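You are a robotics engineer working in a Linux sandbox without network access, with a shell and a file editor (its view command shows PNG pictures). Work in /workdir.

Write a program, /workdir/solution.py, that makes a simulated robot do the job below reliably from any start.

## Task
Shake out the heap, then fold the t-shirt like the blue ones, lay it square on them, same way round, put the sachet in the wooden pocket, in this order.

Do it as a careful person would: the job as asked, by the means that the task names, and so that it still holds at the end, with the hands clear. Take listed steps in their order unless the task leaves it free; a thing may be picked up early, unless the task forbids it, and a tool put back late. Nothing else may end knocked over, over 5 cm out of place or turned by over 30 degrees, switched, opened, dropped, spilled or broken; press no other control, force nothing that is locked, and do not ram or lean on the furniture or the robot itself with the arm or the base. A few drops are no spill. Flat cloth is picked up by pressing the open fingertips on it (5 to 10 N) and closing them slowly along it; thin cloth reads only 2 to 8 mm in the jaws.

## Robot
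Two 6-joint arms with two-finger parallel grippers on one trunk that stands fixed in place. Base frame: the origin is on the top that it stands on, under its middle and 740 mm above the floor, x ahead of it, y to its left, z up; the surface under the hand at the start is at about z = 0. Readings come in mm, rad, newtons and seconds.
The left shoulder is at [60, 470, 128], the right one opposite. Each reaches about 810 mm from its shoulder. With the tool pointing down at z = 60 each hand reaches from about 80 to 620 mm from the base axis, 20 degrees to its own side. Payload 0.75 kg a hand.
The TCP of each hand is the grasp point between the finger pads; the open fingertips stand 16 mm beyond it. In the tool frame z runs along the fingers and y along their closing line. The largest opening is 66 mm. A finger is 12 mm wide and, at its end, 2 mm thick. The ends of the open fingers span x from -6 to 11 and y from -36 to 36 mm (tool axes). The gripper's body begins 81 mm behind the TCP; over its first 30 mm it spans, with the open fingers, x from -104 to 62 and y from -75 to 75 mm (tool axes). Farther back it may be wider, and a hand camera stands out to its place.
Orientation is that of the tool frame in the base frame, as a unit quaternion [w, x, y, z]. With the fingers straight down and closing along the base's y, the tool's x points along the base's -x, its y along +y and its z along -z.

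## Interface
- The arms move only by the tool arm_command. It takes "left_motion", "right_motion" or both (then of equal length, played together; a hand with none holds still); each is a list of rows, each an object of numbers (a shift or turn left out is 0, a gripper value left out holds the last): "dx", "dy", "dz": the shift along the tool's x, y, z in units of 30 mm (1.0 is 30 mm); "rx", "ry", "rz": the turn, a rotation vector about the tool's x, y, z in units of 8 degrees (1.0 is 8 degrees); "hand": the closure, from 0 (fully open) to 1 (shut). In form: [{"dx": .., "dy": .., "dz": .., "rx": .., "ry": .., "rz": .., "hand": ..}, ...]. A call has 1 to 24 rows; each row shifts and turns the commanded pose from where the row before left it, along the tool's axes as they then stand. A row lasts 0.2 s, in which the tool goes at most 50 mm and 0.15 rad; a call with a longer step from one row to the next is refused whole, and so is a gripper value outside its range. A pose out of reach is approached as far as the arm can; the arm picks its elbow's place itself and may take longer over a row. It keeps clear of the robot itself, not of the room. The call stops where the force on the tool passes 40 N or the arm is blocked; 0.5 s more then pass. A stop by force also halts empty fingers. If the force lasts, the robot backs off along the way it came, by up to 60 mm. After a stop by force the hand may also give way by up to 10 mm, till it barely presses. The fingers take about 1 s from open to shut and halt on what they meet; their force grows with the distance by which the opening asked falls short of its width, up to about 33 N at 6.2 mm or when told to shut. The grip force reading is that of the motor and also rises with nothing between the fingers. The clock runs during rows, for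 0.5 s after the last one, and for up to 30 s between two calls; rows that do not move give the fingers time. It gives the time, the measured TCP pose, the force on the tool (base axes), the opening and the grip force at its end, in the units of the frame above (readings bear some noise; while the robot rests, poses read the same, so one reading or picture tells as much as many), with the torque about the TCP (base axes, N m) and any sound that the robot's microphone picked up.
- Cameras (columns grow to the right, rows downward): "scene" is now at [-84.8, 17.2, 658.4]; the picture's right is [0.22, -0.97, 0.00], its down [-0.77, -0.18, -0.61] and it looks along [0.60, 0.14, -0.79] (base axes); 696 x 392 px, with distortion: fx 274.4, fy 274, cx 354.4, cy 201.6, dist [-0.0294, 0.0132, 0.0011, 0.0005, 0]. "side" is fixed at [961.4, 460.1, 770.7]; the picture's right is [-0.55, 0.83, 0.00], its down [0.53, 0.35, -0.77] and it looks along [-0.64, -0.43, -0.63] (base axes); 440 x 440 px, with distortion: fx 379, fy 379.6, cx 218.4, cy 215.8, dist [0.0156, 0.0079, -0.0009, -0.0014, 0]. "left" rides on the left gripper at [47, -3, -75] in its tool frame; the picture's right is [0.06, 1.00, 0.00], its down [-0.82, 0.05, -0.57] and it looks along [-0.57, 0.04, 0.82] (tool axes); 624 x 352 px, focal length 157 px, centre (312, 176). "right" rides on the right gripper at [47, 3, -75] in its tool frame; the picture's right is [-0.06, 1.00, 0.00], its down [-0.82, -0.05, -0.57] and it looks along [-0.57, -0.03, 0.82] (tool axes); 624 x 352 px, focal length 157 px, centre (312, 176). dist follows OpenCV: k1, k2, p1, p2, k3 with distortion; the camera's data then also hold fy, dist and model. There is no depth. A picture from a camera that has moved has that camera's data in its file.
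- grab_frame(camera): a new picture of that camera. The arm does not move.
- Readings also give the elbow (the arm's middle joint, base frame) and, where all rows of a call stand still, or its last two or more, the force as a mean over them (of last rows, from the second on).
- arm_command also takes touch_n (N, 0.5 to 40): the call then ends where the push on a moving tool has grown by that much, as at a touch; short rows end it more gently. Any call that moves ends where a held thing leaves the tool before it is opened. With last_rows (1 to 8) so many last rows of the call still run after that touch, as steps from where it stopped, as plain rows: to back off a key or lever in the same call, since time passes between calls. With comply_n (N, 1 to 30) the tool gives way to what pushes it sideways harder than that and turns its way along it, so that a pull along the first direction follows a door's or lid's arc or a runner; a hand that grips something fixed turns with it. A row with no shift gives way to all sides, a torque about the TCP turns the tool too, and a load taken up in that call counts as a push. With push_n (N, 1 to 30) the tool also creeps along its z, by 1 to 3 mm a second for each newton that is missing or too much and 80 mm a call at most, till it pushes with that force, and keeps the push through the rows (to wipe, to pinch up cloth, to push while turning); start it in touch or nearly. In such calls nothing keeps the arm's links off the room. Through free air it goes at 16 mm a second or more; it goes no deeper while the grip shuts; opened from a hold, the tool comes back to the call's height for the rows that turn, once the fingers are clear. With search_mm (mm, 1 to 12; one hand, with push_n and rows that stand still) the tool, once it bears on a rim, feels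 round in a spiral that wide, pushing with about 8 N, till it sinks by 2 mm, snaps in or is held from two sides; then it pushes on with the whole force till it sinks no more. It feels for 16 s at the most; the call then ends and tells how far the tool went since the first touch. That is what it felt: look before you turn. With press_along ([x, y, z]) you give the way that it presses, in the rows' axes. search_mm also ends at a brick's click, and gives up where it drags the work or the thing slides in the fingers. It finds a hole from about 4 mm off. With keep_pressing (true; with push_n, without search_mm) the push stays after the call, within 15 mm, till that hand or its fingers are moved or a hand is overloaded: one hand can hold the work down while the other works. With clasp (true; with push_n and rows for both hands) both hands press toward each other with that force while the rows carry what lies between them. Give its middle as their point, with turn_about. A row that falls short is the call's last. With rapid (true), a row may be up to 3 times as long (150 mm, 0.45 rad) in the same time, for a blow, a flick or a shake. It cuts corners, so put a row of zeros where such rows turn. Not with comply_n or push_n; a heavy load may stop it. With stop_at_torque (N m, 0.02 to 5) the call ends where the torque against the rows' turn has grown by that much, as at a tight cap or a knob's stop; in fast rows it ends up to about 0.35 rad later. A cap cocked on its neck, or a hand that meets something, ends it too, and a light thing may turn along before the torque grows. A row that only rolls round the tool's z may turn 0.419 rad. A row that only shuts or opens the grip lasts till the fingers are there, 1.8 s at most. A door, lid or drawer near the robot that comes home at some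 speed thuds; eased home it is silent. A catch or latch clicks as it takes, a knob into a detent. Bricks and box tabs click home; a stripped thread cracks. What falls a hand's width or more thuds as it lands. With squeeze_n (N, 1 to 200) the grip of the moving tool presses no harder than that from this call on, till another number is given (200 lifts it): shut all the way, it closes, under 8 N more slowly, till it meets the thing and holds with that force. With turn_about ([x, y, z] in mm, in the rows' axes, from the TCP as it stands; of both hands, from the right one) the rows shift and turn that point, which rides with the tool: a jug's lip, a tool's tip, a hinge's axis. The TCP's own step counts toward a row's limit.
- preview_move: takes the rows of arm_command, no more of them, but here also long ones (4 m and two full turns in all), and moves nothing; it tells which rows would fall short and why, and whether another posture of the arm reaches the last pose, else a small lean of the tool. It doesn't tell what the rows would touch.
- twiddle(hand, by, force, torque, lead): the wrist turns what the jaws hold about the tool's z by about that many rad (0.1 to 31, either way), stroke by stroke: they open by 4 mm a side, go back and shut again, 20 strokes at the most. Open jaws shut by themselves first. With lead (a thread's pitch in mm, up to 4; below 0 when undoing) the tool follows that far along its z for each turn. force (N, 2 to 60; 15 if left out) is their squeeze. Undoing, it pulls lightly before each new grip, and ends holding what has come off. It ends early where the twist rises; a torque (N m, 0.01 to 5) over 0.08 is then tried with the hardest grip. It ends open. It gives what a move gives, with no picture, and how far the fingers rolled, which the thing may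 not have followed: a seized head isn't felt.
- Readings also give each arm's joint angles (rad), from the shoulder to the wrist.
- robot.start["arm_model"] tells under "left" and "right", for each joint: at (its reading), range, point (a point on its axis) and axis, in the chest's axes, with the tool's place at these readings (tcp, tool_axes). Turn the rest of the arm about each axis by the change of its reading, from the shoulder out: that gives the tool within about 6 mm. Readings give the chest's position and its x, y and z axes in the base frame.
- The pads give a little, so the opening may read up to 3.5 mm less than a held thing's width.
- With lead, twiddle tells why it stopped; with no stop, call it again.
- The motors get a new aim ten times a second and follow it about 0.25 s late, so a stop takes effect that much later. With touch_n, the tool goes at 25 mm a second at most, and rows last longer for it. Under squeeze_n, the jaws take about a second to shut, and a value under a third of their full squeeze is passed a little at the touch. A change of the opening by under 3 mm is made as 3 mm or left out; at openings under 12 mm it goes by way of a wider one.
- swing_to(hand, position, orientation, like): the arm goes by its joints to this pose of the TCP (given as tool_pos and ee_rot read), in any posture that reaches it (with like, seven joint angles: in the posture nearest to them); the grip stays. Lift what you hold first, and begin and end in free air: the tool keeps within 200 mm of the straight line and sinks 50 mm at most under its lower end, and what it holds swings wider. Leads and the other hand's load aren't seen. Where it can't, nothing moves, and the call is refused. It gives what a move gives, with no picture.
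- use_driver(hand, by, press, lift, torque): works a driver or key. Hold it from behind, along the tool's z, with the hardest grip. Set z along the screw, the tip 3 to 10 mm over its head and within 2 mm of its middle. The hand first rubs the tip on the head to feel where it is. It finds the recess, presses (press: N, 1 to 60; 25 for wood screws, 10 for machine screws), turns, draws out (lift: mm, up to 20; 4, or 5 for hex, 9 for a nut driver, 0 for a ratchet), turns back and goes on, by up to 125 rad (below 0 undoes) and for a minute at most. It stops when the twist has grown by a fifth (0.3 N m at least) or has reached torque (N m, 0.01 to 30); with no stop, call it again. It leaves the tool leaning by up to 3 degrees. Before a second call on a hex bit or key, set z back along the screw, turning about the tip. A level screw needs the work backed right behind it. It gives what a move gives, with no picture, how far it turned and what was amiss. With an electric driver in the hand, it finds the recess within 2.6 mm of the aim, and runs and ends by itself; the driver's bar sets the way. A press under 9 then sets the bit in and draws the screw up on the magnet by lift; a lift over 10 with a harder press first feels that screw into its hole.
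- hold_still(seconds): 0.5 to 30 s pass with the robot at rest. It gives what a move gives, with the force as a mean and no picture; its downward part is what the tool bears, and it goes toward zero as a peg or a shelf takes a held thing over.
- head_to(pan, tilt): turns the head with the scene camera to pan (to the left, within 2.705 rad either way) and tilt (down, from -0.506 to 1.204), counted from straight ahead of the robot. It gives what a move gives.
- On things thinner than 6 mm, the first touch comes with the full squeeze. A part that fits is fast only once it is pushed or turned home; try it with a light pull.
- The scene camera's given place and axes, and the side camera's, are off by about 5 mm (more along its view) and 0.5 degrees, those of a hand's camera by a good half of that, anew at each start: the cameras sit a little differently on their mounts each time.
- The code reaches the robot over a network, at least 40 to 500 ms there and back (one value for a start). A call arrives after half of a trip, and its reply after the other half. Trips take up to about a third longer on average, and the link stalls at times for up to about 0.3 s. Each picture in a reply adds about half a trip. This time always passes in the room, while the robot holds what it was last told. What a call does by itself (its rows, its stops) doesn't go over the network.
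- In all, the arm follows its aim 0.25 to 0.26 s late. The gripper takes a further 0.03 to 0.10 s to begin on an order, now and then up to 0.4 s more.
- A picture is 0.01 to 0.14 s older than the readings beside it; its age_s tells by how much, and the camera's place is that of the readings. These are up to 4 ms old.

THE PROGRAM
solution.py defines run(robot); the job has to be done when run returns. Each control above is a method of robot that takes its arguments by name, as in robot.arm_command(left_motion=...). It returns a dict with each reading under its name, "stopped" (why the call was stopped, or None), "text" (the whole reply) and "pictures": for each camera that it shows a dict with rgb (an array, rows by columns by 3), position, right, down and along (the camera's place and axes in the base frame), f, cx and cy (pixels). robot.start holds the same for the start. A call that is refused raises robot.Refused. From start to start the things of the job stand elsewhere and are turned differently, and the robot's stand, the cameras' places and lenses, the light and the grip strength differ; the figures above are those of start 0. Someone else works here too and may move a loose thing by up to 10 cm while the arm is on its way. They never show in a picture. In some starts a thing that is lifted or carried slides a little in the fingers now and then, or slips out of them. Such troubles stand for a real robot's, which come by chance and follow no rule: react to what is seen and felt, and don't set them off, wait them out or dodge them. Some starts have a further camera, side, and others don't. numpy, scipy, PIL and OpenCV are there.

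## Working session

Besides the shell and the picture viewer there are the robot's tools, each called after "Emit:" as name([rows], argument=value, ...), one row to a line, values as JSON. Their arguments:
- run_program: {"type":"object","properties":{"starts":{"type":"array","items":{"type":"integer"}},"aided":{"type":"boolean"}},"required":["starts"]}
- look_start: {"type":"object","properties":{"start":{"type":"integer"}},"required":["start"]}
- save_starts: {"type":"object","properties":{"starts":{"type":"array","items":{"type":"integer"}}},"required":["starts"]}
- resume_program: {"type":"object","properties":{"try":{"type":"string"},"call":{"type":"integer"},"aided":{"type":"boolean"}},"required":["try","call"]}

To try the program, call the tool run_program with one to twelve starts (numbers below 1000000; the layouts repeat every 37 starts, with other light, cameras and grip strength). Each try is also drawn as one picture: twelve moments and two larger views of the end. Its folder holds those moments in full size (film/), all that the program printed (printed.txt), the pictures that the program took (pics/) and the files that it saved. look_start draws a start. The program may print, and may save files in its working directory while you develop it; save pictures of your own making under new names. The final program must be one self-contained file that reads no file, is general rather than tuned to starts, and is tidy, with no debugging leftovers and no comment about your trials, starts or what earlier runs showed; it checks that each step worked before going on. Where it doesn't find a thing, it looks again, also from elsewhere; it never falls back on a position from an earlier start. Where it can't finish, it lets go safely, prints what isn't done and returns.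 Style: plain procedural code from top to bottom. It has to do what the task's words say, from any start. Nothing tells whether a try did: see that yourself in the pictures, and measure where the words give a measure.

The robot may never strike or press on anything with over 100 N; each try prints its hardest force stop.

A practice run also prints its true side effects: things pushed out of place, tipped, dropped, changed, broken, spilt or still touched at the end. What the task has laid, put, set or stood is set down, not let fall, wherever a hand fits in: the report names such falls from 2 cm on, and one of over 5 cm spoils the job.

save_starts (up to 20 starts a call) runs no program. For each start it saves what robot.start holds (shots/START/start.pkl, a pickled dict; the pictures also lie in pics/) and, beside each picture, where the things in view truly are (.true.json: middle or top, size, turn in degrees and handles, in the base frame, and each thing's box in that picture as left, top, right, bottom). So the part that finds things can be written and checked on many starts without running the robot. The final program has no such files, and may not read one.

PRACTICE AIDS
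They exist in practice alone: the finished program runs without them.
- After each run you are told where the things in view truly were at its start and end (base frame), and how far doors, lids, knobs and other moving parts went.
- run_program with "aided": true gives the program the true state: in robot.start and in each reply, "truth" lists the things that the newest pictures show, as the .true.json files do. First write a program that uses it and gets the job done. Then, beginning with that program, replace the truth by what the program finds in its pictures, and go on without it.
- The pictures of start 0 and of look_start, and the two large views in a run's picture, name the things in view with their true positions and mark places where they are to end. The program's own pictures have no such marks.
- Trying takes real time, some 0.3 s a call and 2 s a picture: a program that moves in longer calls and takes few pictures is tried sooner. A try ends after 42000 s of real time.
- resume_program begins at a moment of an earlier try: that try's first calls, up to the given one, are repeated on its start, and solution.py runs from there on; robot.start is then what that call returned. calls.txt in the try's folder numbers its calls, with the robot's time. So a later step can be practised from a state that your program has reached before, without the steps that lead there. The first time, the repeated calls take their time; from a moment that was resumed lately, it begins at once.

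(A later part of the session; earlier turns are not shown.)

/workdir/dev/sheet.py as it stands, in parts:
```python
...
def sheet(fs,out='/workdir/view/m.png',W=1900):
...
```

```bash
cd /workdir; cat dev/fin.py; cat dev/sheet.py; for r in runs/018_*; do echo "#### $r"; grep -E "layout|MISHAP|MISSED|AGAIN|STOPPED|on pile|beyond|hang |packet|^end|Error|TimeUp" $r/log.txt | cut -c1-170; done
```

```text
"""fin.py runs.. : last scene picture about the pile, as top view on z=70, with side crop"""
import sys,glob,re; sys.path.insert(0,'/workdir/dev')
from tv import *
ims=[]
for r in sys.argv[1:]:
    f=sorted(glob.glob(r+'/pics/*_scene.png'))[-1]; c=load(f)
    t=json.load(open(f"/workdir/shots/{int(r.rstrip('/').split('start')[-1])%37}/pics/000_scene.true.json"))['things']
    p=[x for x in t if x['name']=='linen board'][0]['centre']
    im=top(c,65,(p[0]-140,p[0]+230),(p[1]-185,p[1]+185),370/400)[:400,:400,::-1].copy()
    cv2.putText(im,r.split('/')[-1],(4,16),0,0.55,(0,0,255),2); ims.append(im)
while len(ims)%4: ims.append(ims[0]*0)
cv2.imwrite('/workdir/view/m.png',np.vstack([np.hstack(ims[i:i+4]) for i in range(0,len(ims),4)]))
"""sheet.py run n1 n2 ... : pictures by number; scene as top view, side cropped on the yellow"""
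import sys; sys.path.insert(0,'/workdir/dev')
from tv import *
H=int(os.environ.get('H',340)); b=list(map(float,os.environ.get('B','250,620,-220,150').split(',')))
def tile(f):
    c=load(f); im=c['rgb']
    if 'side' in f or ('scene' in f and os.environ.get('RAW')):
        h=cv2.cvtColor(im,cv2.COLOR_RGB2HSV); m=((h[...,0]>20)&(h[...,0]<36)&(h[...,1]>95)&(h[...,2]>50)).astype(np.uint8); m=cv2.morphologyEx(m,cv2.MORPH_OPEN,np.ones((5,5)))
        n,l,st,ce=cv2.connectedComponentsWithStats(m); k=1+st[1:,4].argmax() if n>1 else 0; x,y,w,hh=st[k,:4]; r=int(max(w,hh)*0.62+10); cx,cy=x+w//2,y+hh//2
        im=cv2.resize(np.pad(im,((r,r),(r,r),(0,0)))[cy:cy+2*r,cx:cx+2*r],(H,H),interpolation=cv2.INTER_CUBIC)
    elif 'scene' in f: im=top(c,float(os.environ.get('Z',5)),(b[0],b[1]),(b[2],b[3]),(b[1]-b[0])/H)[:H]
    else: im=im[:264,90:534]; im=cv2.resize(im,(int(H*444/264),H),interpolation=cv2.INTER_CUBIC)
    im=im[:,:,::-1].copy(); cv2.putText(im,f.split('start')[-1].replace('/pics/',':')[:-4],(4,16),0,0.55,(0,0,255),2); return im
def sheet(fs,out='/workdir/view/m.png',W=1900):
    rows=[[]]
    for f in fs:
        if f is None:
            if rows[-1]: rows.append([])
            continue
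        t=tile(f)
        if sum(x.shape[1] for x in rows[-1])+t.shape[1]>W: rows.append([])
        rows[-1].append(t)
    rows=[np.hstack(r) for r in rows if r]; w=max(r.shape[1] for r in rows)
    cv2.imwrite(out,np.vstack([np.pad(r,((0,0),(0,w-r.shape[1]),(0,0))) for r in rows]))
if __name__=='__main__':
    fs=[]
    for a in sys.argv[1:]:
        if a.startswith('runs'): run=a; fs.append(None)
        else: fs+=glob.glob(f'{run}/pics/{int(a):03d}_*.png')
    sheet(fs)
#### runs/018_start13
layout 13 None
   STOPPED 114.3 stopped in row 4 (left hand): the force on the tool passed its limit at 44 N (the readings are from after the stop); the commanded pose is now the measur
== 128.5 packet [205. 199.] 426.1244622613664
   beyond left 10.0 w 3.5
   beyond right 19.0 w 4.0
   hang 146 collar 78 span 73 pile [339.3 202.2  -8.7]
== 182.4 on pile: near far left left right right [-51.  40. -39.  31.  32.  22.]
end 247.6
#### runs/018_start18
layout 18 None
== 141.9 packet [197. 201.] 416.4171022722285
   SCOOP AGAIN ['left']
   SCOOP AGAIN ['left']
   beyond left 17.0 w 3.3
   beyond right 13.0 w 6.3
   hang 146 collar 71 span 65 pile [335.9 195.3  -8.4]
== 239.2 on pile: near far left left right right [-10.   2. -24.   1.  17.  13.]
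    if S['reading']['time_s']>S.get('cap',CAP): raise TimeUp
<run_path>.TimeUp
#### runs/018_start25
layout 25 {'CORNER_PITCH': 17.0}
   MISSED ['right']
   STOPPED 159.8 stopped in row 4 (left hand): the force on the tool passed its limit at 45 N (the readings are from after the stop); the commanded pose is now the measur
== 172.0 packet [195. 188.] 423.446036657954
   beyond left 25.0 w 6.9
   beyond right 31.0 w 5.3
   hang 163 collar 69 span 49 pile [292.1 241.   10.9]
   STOPPED 204.3 None ['right hand out of reach, approached as far as the arm can: row 3 (row 3: the arm is stretched; short by 3.0 mm and 0.0 rad)']
   MISHAP RuntimeError: right hand out of reach, approached as far as the arm can: row 3 (row 3: the arm is stretched; short by 3.0 mm and 0.0 rad)
   STOPPED 211.9 None ["right hand out of reach, approached as far as the arm can: row 1 (row 1: the arm can't take that pose from this posture; short by 0.0 mm and 0.07 
   STOPPED 222.7 stopped in row 8 (left hand): the force on the tool passed its limit at 46 N (the readings are from after the stop); the commanded pose is now the measur
   MISHAP RuntimeError: stopped in row 8 (left hand): the force on the tool passed its limit at 46 N (the readings are from after the stop); the commanded pose is now the
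   STOPPED 233.4 stopped in row 6 (left hand): the force on the tool passed its limit at 40 N (the readings are from after the stop); the commanded pose is now the measur
   MISHAP RuntimeError: stopped in row 6 (left hand): the force on the tool passed its limit at 40 N (the readings are from after the stop); the commanded pose is now the
   STOPPED 244.9 stopped in row 7 (left hand): the force on the tool passed its limit at 44 N (the readings are from after the stop); the commanded pose is now the measur
   MISHAP RuntimeError: stopped in row 7 (left hand): the force on the tool passed its limit at 44 N (the readings are from after the stop); the commanded pose is now the
   STOPPED 256.7 stopped in row 8 (left hand): the force on the tool passed its limit at 40 N (the readings are from after the stop); the commanded pose is now the measur
   MISHAP RuntimeError: stopped in row 8 (left hand): the force on the tool passed its limit at 40 N (the readings are from after the stop); the commanded pose is now the
   MISHAP RuntimeError: the board does not go to its place
end 261.7
#### runs/018_start26
layout 26 None
== 113.3 packet [194. 197.] 429.56126570383276
   beyond left 21.0 w 6.1
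   beyond right 23.0 w 4.1
   hang 163 collar 71 span 62 pile [311.3 201.8  -4.8]
== 156.5 on pile: near far left left right right [-13.  -0. -17.   3.  16.  17.]
end 210.9
#### runs/018_start28
layout 28 {'CORNER_YAW': 70.0, 'CORNER_INSET': 38.0}
   STOPPED 11.2 None ['left hand out of reach, approached as far as the arm can: row 6 (row 6: joint 2 at its end (1 is at the shoulder); short by 12.0 mm and 0.0 rad)']
   MISHAP RuntimeError: left hand out of reach, approached as far as the arm can: row 6 (row 6: joint 2 at its end (1 is at the shoulder); short by 12.0 mm and 0.0 rad)
   MISSED ['left']
   STOPPED 103.9 stopped in row 3 (left hand): the held thing left the tool; the commanded pose is now the measured one []
   MISHAP RuntimeError: stopped in row 3 (left hand): the held thing left the tool; the commanded pose is now the measured one
== 180.2 packet [192. 197.] 422.91708381275396
   SCOOP AGAIN ['left']
   beyond left 19.0 w 3.1
   beyond right 27.0 w 8.3
   hang 144 collar 84 span 70 pile [296.5 206.    7.1]
== 254.0 on pile: near far left left right right [-17.  -0. -28. -17.  27.  51.]
    if S['reading']['time_s']>S.get('cap',CAP): raise TimeUp
<run_path>.TimeUp
#### runs/018_start3
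layout 3 None
== 121.8 packet [186. 188.] 420.69285733355724
   beyond left 10.0 w 3.2
   beyond right 6.0 w 4.4
   hang 161 collar 72 span 70 pile [317.8 196.4  -4.2]
== 170.1 on pile: near far left left right right [-23.   2. -19. -24.  23.  42.]
   MISHAP RuntimeError: the fingers have missed the sachet
end 235.7
#### runs/018_start34
layout 34 {'CORNER_PITCH': 17.0}
   STOPPED 105.1 stopped in row 4 (right hand): the force on the tool passed its limit at 46 N (the readings are from after the stop); the commanded pose is now the measu
== 122.4 packet [205. 207.] 439.0369146392435
   beyond left 16.0 w 4.2
   beyond right 15.0 w 7.4
   hang 158 collar 75 span 66 pile [322.4 203.   -9.7]
== 164.1 on pile: near far left left right right [ 4. -4. -8. -5. 27. 21.]
end 216.1
#### runs/018_start36
layout 36 {'CORNER_YAW': 70.0, 'CORNER_INSET': 38.0}
== 127.7 packet [206. 205.] 425.2839458722476
   beyond left 19.0 w 5.3
   beyond right 22.0 w 5.5
   hang 149 collar 71 span 68 pile [316.7 212.7  -3.7]
== 182.3 on pile: near far left left right right [-10. -13. -12.  11.  18.  20.]
end 240.7
#### runs/018_start46
layout 9 None
== 131.5 packet [203. 197.] 421.1037431099249
   beyond left 19.0 w 5.3
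   beyond right 7.0 w 4.8
   hang 160 collar 62 span 65 pile [290.1 203.5  10.4]
== 178.6 on pile: near far left left right right [-19.   8.  -3.  19.  -2.  -6.]
   STOPPED 189.5 stopped in row 14 (left hand): the force on the tool passed its limit at 40 N (the readings are from after the stop); the commanded pose is now the measu
   MISHAP RuntimeError: stopped in row 14 (left hand): the force on the tool passed its limit at 40 N (the readings are from after the stop); the commanded pose is now th
end 250.2
#### runs/018_start54
layout 17 {'CORNER_PITCH': 17.0}
== 130.8 packet [202. 199.] 426.21184325104997
   SCOOP AGAIN ['left', 'right']
   SCOOP AGAIN ['left', 'right']
   SCOOP AGAIN ['right']
   beyond left 11.0 w 2.0
   beyond right 16.0 w 5.2
   hang 146 collar 79 span 63 pile [310.  216.   -4.1]
== 224.9 on pile: near far left left right right [-16.   2. -15.   6.   9.  21.]
    if S['reading']['time_s']>S.get('cap',CAP): raise TimeUp
<run_path>.TimeUp
#### runs/018_start57
layout 20 {'CORNER_YAW': 70.0, 'CORNER_INSET': 38.0}
== 120.0 packet [202. 197.] 429.5716607999909
   beyond left 21.0 w 7.0
   beyond right 34.0 w 6.6
   hang 143 collar 87 span 61 pile [295.7 207.3   1.1]
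== 165.3 on pile: near far left left right right [-22.   1.  -5.  29.  14.   7.]
end 216.8
#### runs/018_start64
layout 27 None
   STOPPED 63.5 stopped in row 1 (right hand): the held thing left the tool; the commanded pose is now the measured one []
   MISHAP RuntimeError: stopped in row 1 (right hand): the held thing left the tool; the commanded pose is now the measured one
== 132.1 packet [198. 200.] 423.2265828422652
   beyond left 12.0 w 3.4
   beyond right 10.0 w 4.0
   hang 155 collar 69 span 75 pile [322.8 223.3  -8.7]
== 179.8 on pile: near far left left right right [-37.  24.   9.   6.   5.   2.]
end 238.1
```

```bash
cd /workdir && python3 dev/fin.py runs/018_*
```

```text
(no output)
```

View /workdir/view/m.png

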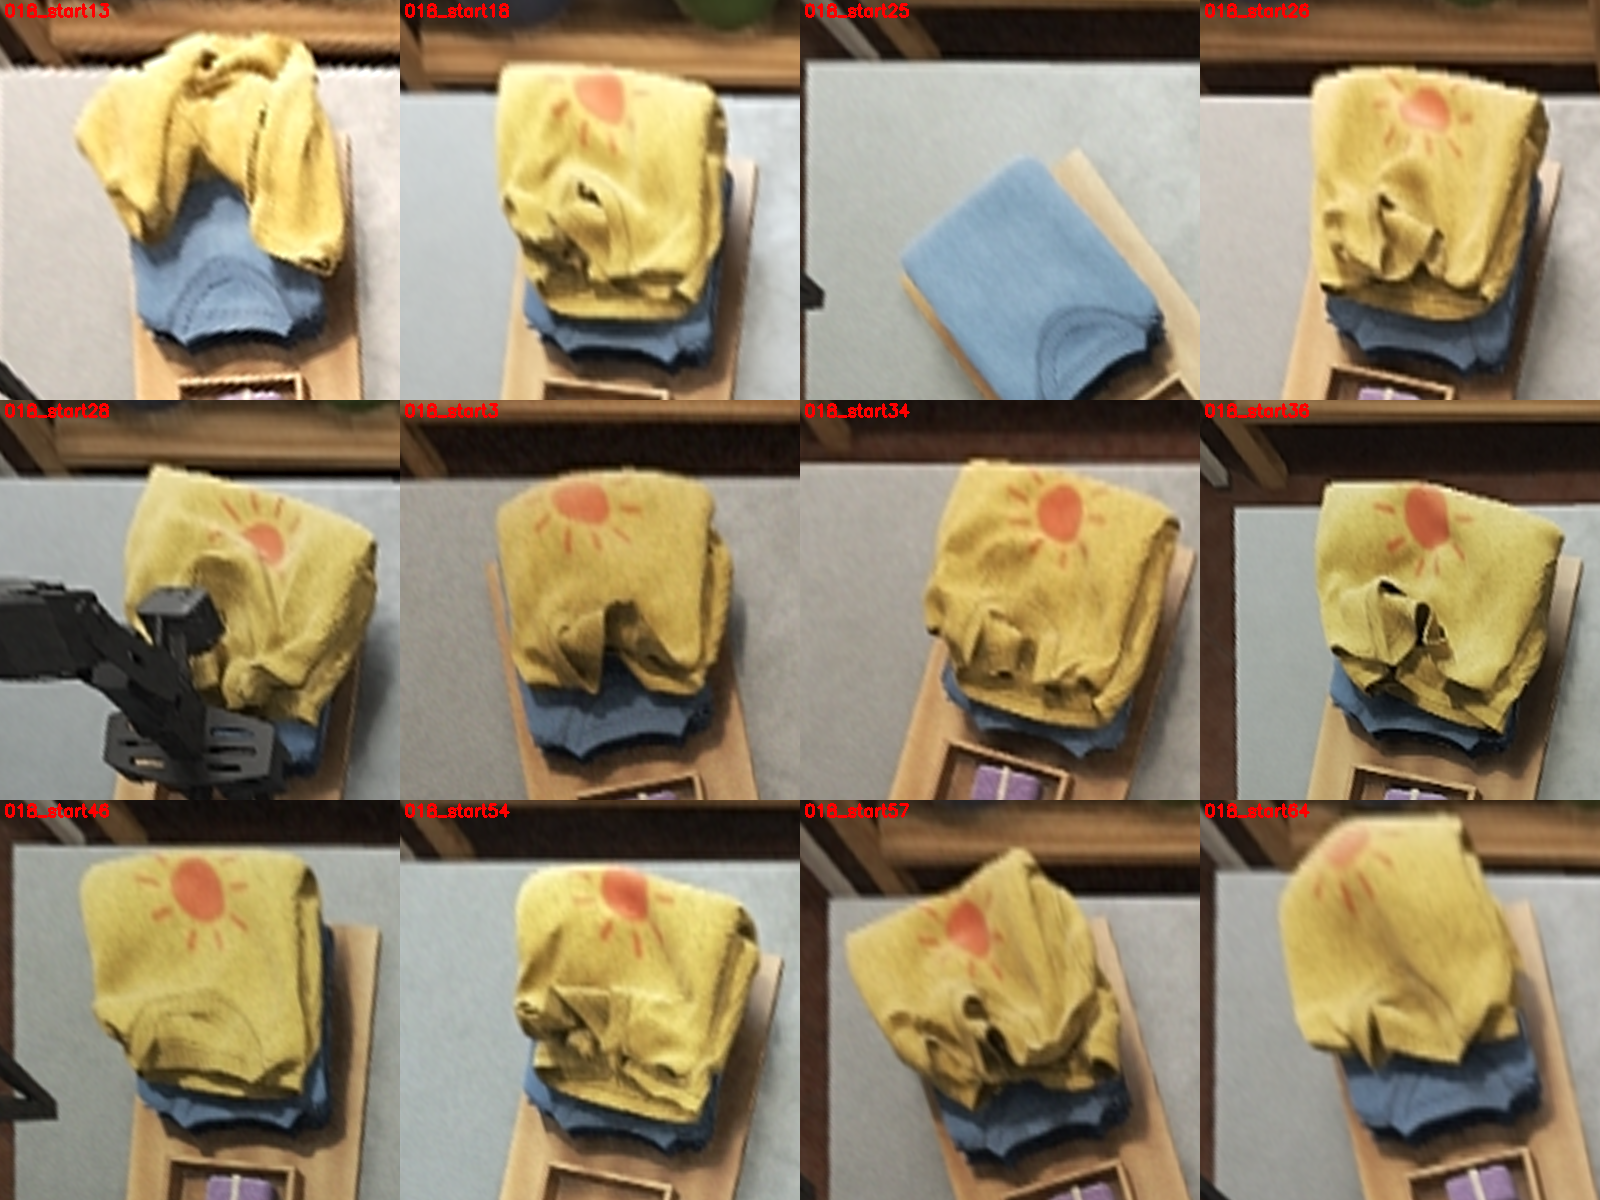

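```bash
cd /workdir && sed -n '/packet/,/on pile/p' runs/018_start26/log.txt | cut -c1-220; ls runs/018_start26/pics/*.png | xargs -n1 basename | tr '\n' ' '
```

```text
== 113.3 packet [194. 197.] 429.56126570383276
      truth {'centre': [419.0, -61.0, 13.0], 'corners': [[324.0, 42.0, 16.0], [332.0, -173.0, 25.0], [531.0, -133.0, 5.0], [512.0, 41.0, 23.0]], 'top_z': 41.0, 'own_corners': [[495.0, -79.0, 8.0], [514.0, -7.0, 10.0], [4
   work place (np.float64(13.221216653193535), array([140., 220.,  -5.]))
== 113.3 board [346.1 312.7 -11.8] goal [140. 220.  -5.]
      truth {'centre': [419.0, -61.0, 13.0], 'corners': [[324.0, 42.0, 16.0], [332.0, -173.0, 25.0], [531.0, -133.0, 5.0], [512.0, 41.0, 23.0]], 'top_z': 41.0, 'own_corners': [[495.0, -79.0, 8.0], [514.0, -7.0, 10.0], [4
       [{'centre': [478.0, -470.0, 11.0], 'yaw': 25.0, 'tilt': 0}, {'top': [343.0, 308.0, 8.0], 'yaw': 78.0}, {'centre': [515.0, 268.0, 39.0], 'yaw': 78.0, 'tilt': 0}, {'centre': [516.0, 277.0, 18.0], 'yaw': 77.0, 'tilt'
   board [346.1 312.7 -11.8] by hand [347.6 309.7 -13.3]
[wall] t=120.4
    l tip=[331.3 248.5  11.7] err=[ 2.9 -2.8  4.8] F=[2.1, -1.0, 3.5] w=5.8 g=25.2
   at [139.74240787 226.02340563  -5.18599981] goal [140. 220.  -5.]
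== 128.1 board [139.6 225.5  -4.8] goal [140. 220.  -5.]
      truth {'centre': [419.0, -61.0, 13.0], 'corners': [[324.0, 42.0, 16.0], [332.0, -173.0, 25.0], [531.0, -133.0, 5.0], [512.0, 41.0, 23.0]], 'top_z': 41.0, 'own_corners': [[495.0, -79.0, 8.0], [514.0, -7.0, 10.0], [4
       [{'centre': [478.0, -470.0, 11.0], 'yaw': 25.0, 'tilt': 0}, {'top': [135.0, 222.0, 8.0], 'yaw': 85.0}, {'centre': [312.0, 203.0, 39.0], 'yaw': 85.0, 'tilt': 0}, {'centre': [311.0, 212.0, 18.0], 'yaw': 84.0, 'tilt'
   corner left [np.float64(-8.0), np.float64(-7.0), np.float64(-6.0), np.float64(-8.0)]
   corner left [np.float64(-6.0), np.float64(-3.0), np.float64(-1.0)]
   corner right [np.float64(-15.0), np.float64(-14.0), np.float64(-13.0), np.float64(-11.0)]
   corner right [np.float64(-1.0), np.float64(1.0), None]
   lag {'left': array([2.6, 0.4, 9.4]), 'right': array([ 3.2, -1.3,  7.1])} F {'left': np.float64(2.1), 'right': np.float64(2.4)}
[down] t=135.8
    l tip=[499.3  21.7  13.3] err=[ 3.7 -1.2 18.2] F=[-4.6, 6.0, 13.7] w=48.7 g=0.1
    r tip=[ 510.8 -128.7   15.9] err=[ 5.1 -0.8 19.2] F=[-0.3, -3.5, 18.2] w=48.4 g=0.0
[pinch] t=137.8
    l tip=[487.7   1.5   7.9] err=[ 7.3  2.9 17.6] F=[-5.2, 7.6, 9.1] w=6.4 g=20.8
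    r tip=[ 500.9 -109.1   11.2] err=[12.5 -3.3 19.2] F=[9.5, -0.2, 15.5] w=4.6 g=25.4
   beyond left 21.0 w 6.1
   beyond right 23.0 w 4.1
   scene error [-4.5 -6.8]
      truth {'centre': [378.0, -56.0, 151.0], 'corners': [[335.0, -159.0, 77.0], [384.0, -154.0, 143.0], [396.0, 55.0, 91.0], [370.0, 59.0, 86.0]], 'top_z': 266.0, 'own_corners': [[378.0, -77.0, 224.0], [392.0, -24.0, 24
   hang 163 collar 71 span 62 pile [311.3 201.8  -4.8]
   lag {'left': array([ 4., -0., -6.]), 'right': array([ 2., -3.,  0.])}
      truth {'centre': [444.0, 203.0, 160.0], 'corners': [[400.0, 107.0, 81.0], [446.0, 108.0, 127.0], [478.0, 314.0, 106.0], [453.0, 320.0, 101.0]], 'top_z': 274.0, 'own_corners': [[433.0, 181.0, 238.0], [460.0, 223.0, 
   lag {'left': array([ 4.,  3., -6.]), 'right': array([ 3., -2., -9.])}
   lag {'left': array([1., 0., 1.]), 'right': array([ 2., -0., -9.])}
   lag {'left': array([ 1., -2.,  2.]), 'right': array([ 4., -2.,  4.])}
      truth {'centre': [354.0, 209.0, 67.0], 'corners': [[271.0, 273.0, 106.0], [277.0, 121.0, 91.0], [427.0, 100.0, 74.0], [432.0, 319.0, 46.0]], 'top_z': 112.0, 'own_corners': [[276.0, 189.0, 78.0], [272.0, 233.0, 88.0
   lag {'left': array([ 2., -2.,  7.]), 'right': array([6., 0., 9.])}
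[set] t=152.3
    l tip=[271.9 267.9  68.8] err=[ 2.5 -1.7  6.5] F=[1.0, -0.3, 3.7] w=6.1 g=19.6
    r tip=[261.7 145.7  69.5] err=[5.8 0.3 8.6] F=[2.1, 2.5, 2.5] w=4.1 g=25.6
== 156.5 on pile: near far left left right right [-13.  -0. -17.   3.  16.  17.]
000_left.png 000_right.png 000_scene.png 000_side.png 003_scene.png 004_scene.png 005_scene.png 007_left.png 008_right.png 021_scene.png 023_left.png 024_right.png 035_scene.png 037_left.png 038_right.png 050_scene.png 052_left.png 053_right.png 065_scene.png 067_left.png 068_right.png 076_scene.png 077_scene.png 078_scene.png 080_left.png 085_scene.png 087_scene.png 088_scene.png 089_scene.png 091_left.png 092_right.png 098_side.png 099_left.png 100_right.png 102_side.png 103_left.png 104_right.png 106_side.png 107_scene.png 109_side.png 110_scene.png 114_side.png 115_scene.png 117_side.png 118_left.png 119_right.png 121_scene.png 122_side.png 123_scene.png 125_left.png 130_scene.png 132_scene.png 133_scene.png 134_scene.png 136_right.png 146_scene.png 147_scene.png 149_left.png 156_left.png 163_scene.png 164_scene.png 
```

```bash
cd /workdir && B=280,620,-230,110 H=380 python3 dev/sheet.py runs/018_start26 65 76 89 98 102 106 109 114 117 122 91 92 99 100 103 104 118 119
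```

```text
(no output)
```

View /workdir/view/m.png

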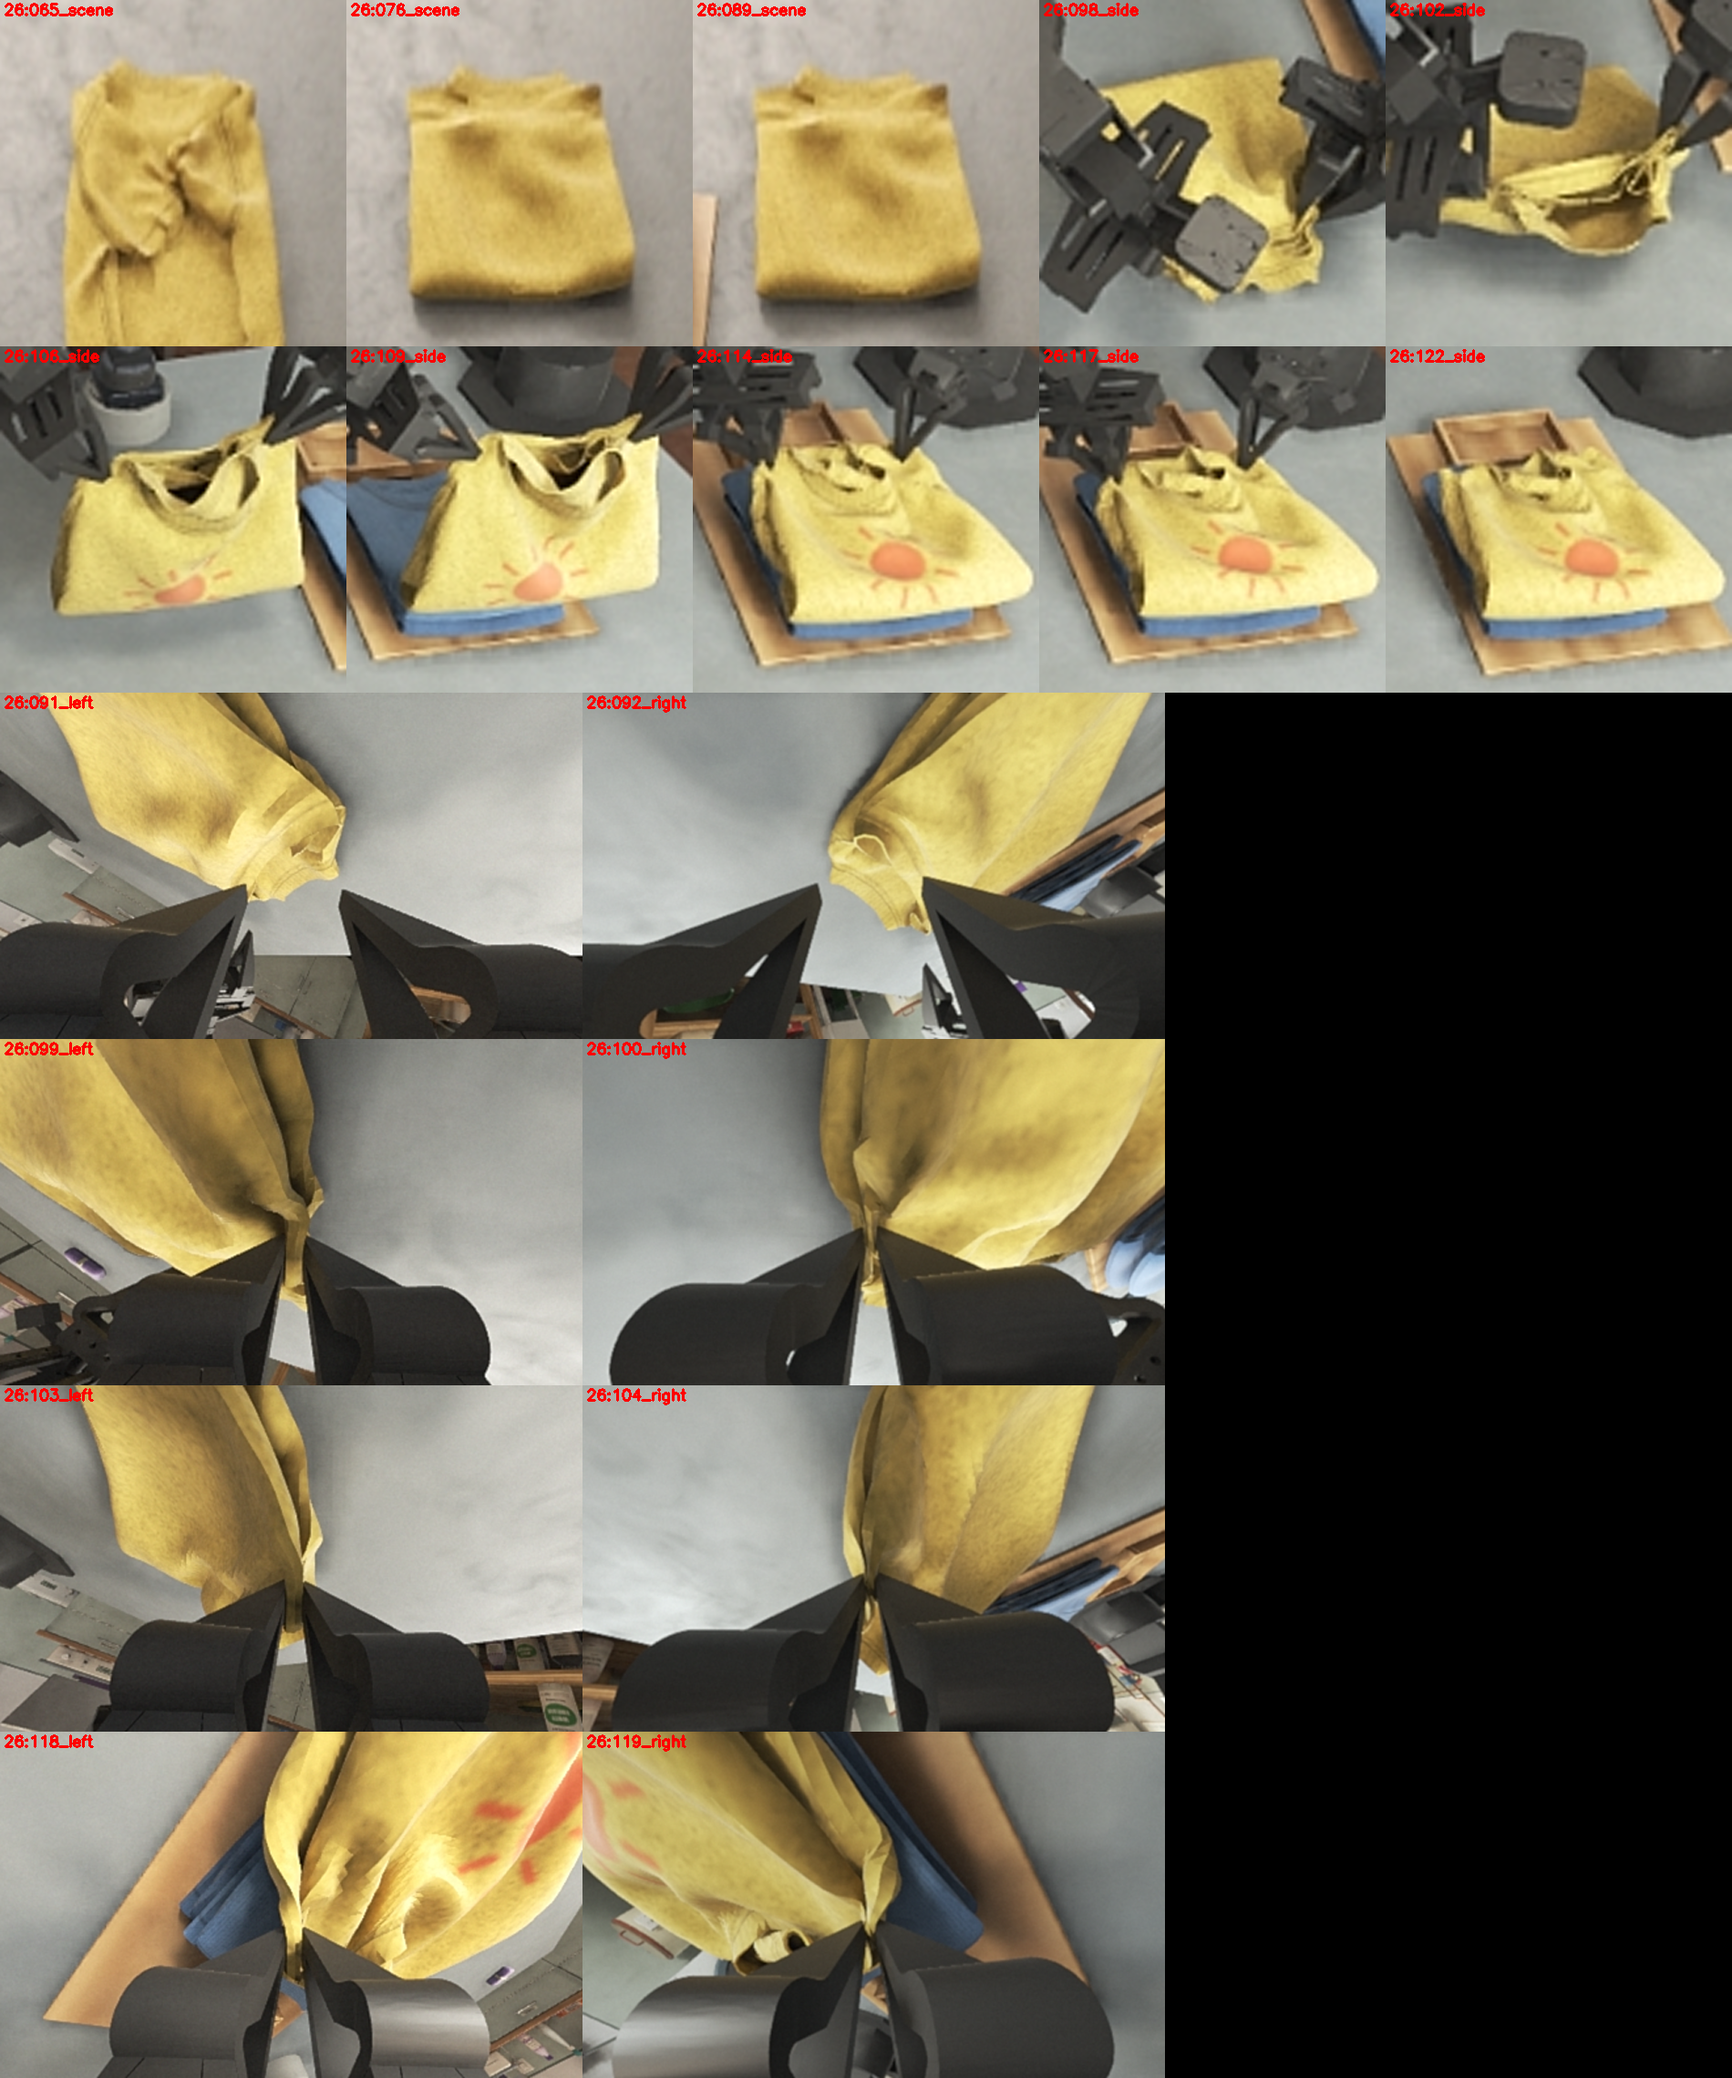

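```bash
cd /workdir && cat > dev/seq.py <<'EOF'
"""seq.py runs..: packet before the lift + last side pictures"""
import sys; sys.path.insert(0,'/workdir/dev')
from sheet import *
fs=[]
for r in sys.argv[1:]:
    sd=sorted(glob.glob(r+'/pics/*_side.png'))[1:]
    if not sd: print('no side',r); continue
    fs+=[None]+[sd[i] for i in eval(os.environ.get('I','(-6,-5,-4,-3,-2,-1)')) if -i<=len(sd)]
sheet(fs)
EOF
H=310 python3 dev/seq.py runs/018_start{46,13,64,3,57,34,36,54,18,28}
```

```text
(no output)
```

View /workdir/view/m.png

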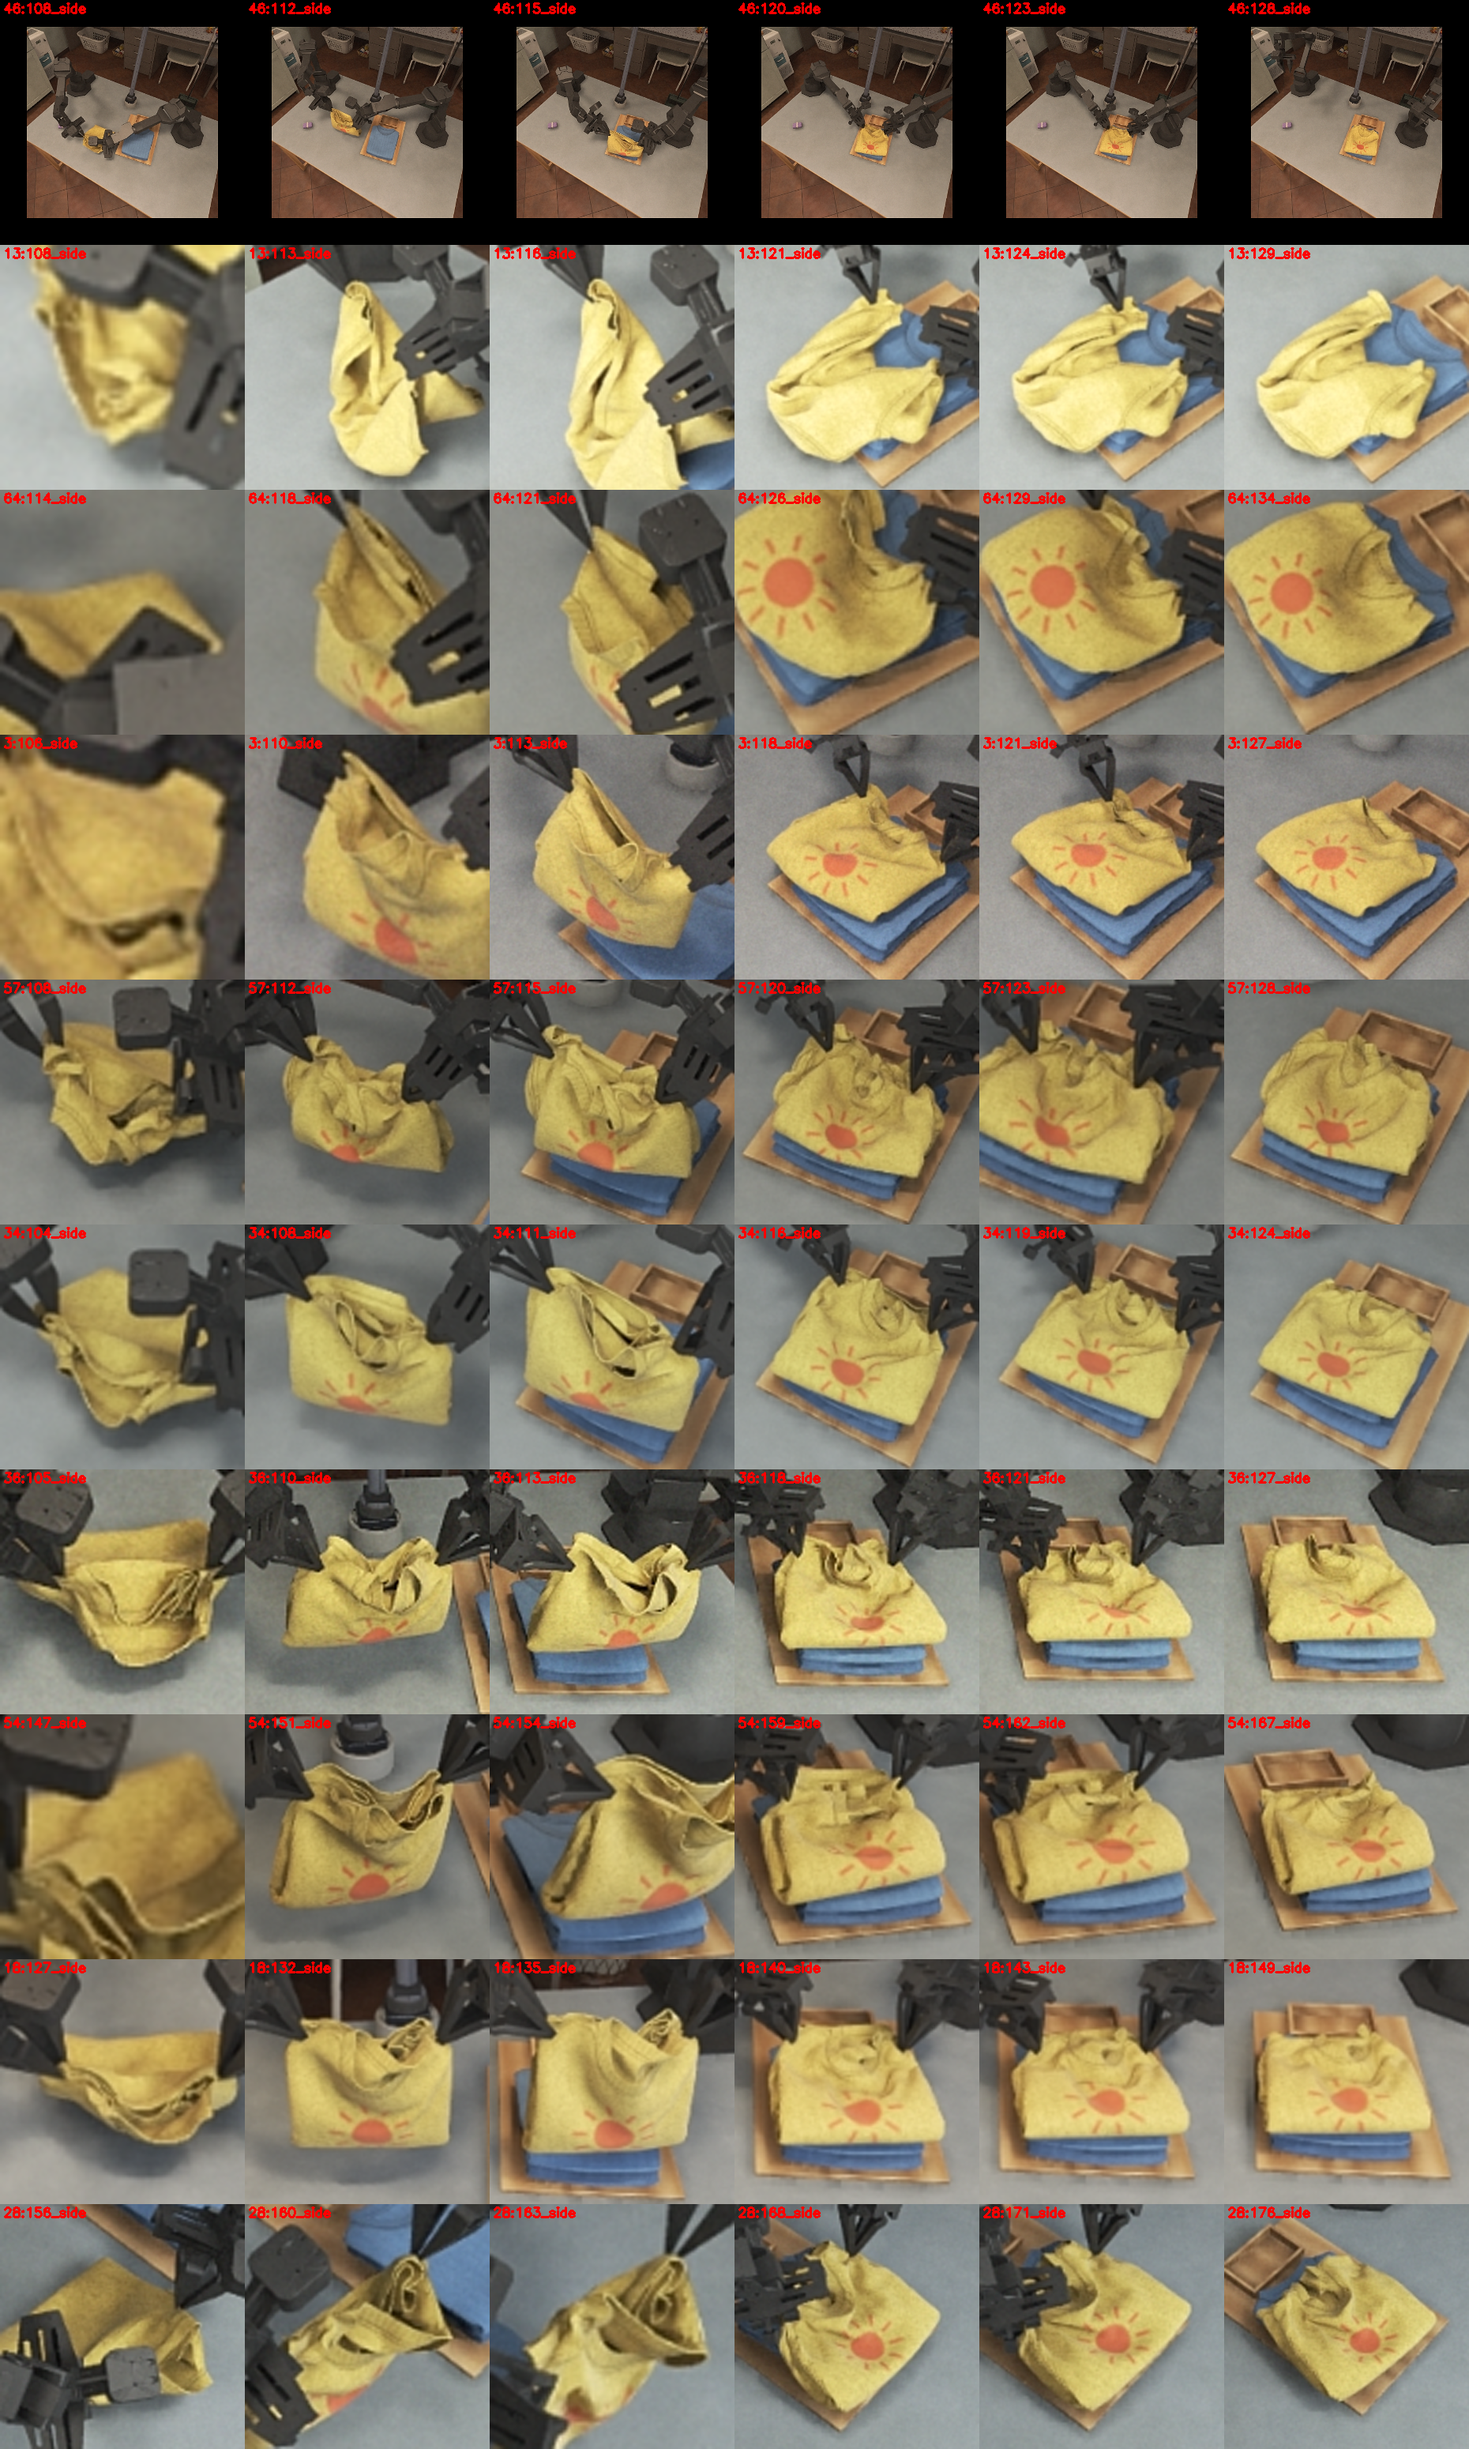

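```bash
cd /workdir && for r in runs/013_start{20,21,32,4,5,6}; do ls $r/pics/*_side.png | xargs -n1 basename | tr '\n' ' '; echo; done; I="(-7,-6,-5,-4,-3,-2,-1)" H=265 python3 dev/seq.py runs/013_start{20,21,32,4,5,6} runs/014_start20
```

```text
000_side.png 019_side.png 030_side.png 035_side.png 046_side.png 051_side.png 
000_side.png 020_side.png 032_side.png 038_side.png 059_side.png 079_side.png 092_side.png 111_side.png 115_side.png 125_side.png 
000_side.png 020_side.png 031_side.png 036_side.png 046_side.png 066_side.png 079_side.png 100_side.png 105_side.png 116_side.png 
000_side.png 021_side.png 034_side.png 039_side.png 061_side.png 071_side.png 085_side.png 104_side.png 109_side.png 116_side.png 
000_side.png 019_side.png 031_side.png 036_side.png 047_side.png 052_side.png 073_side.png 086_side.png 
000_side.png 020_side.png 030_side.png 035_side.png 056_side.png 078_side.png 092_side.png 
```

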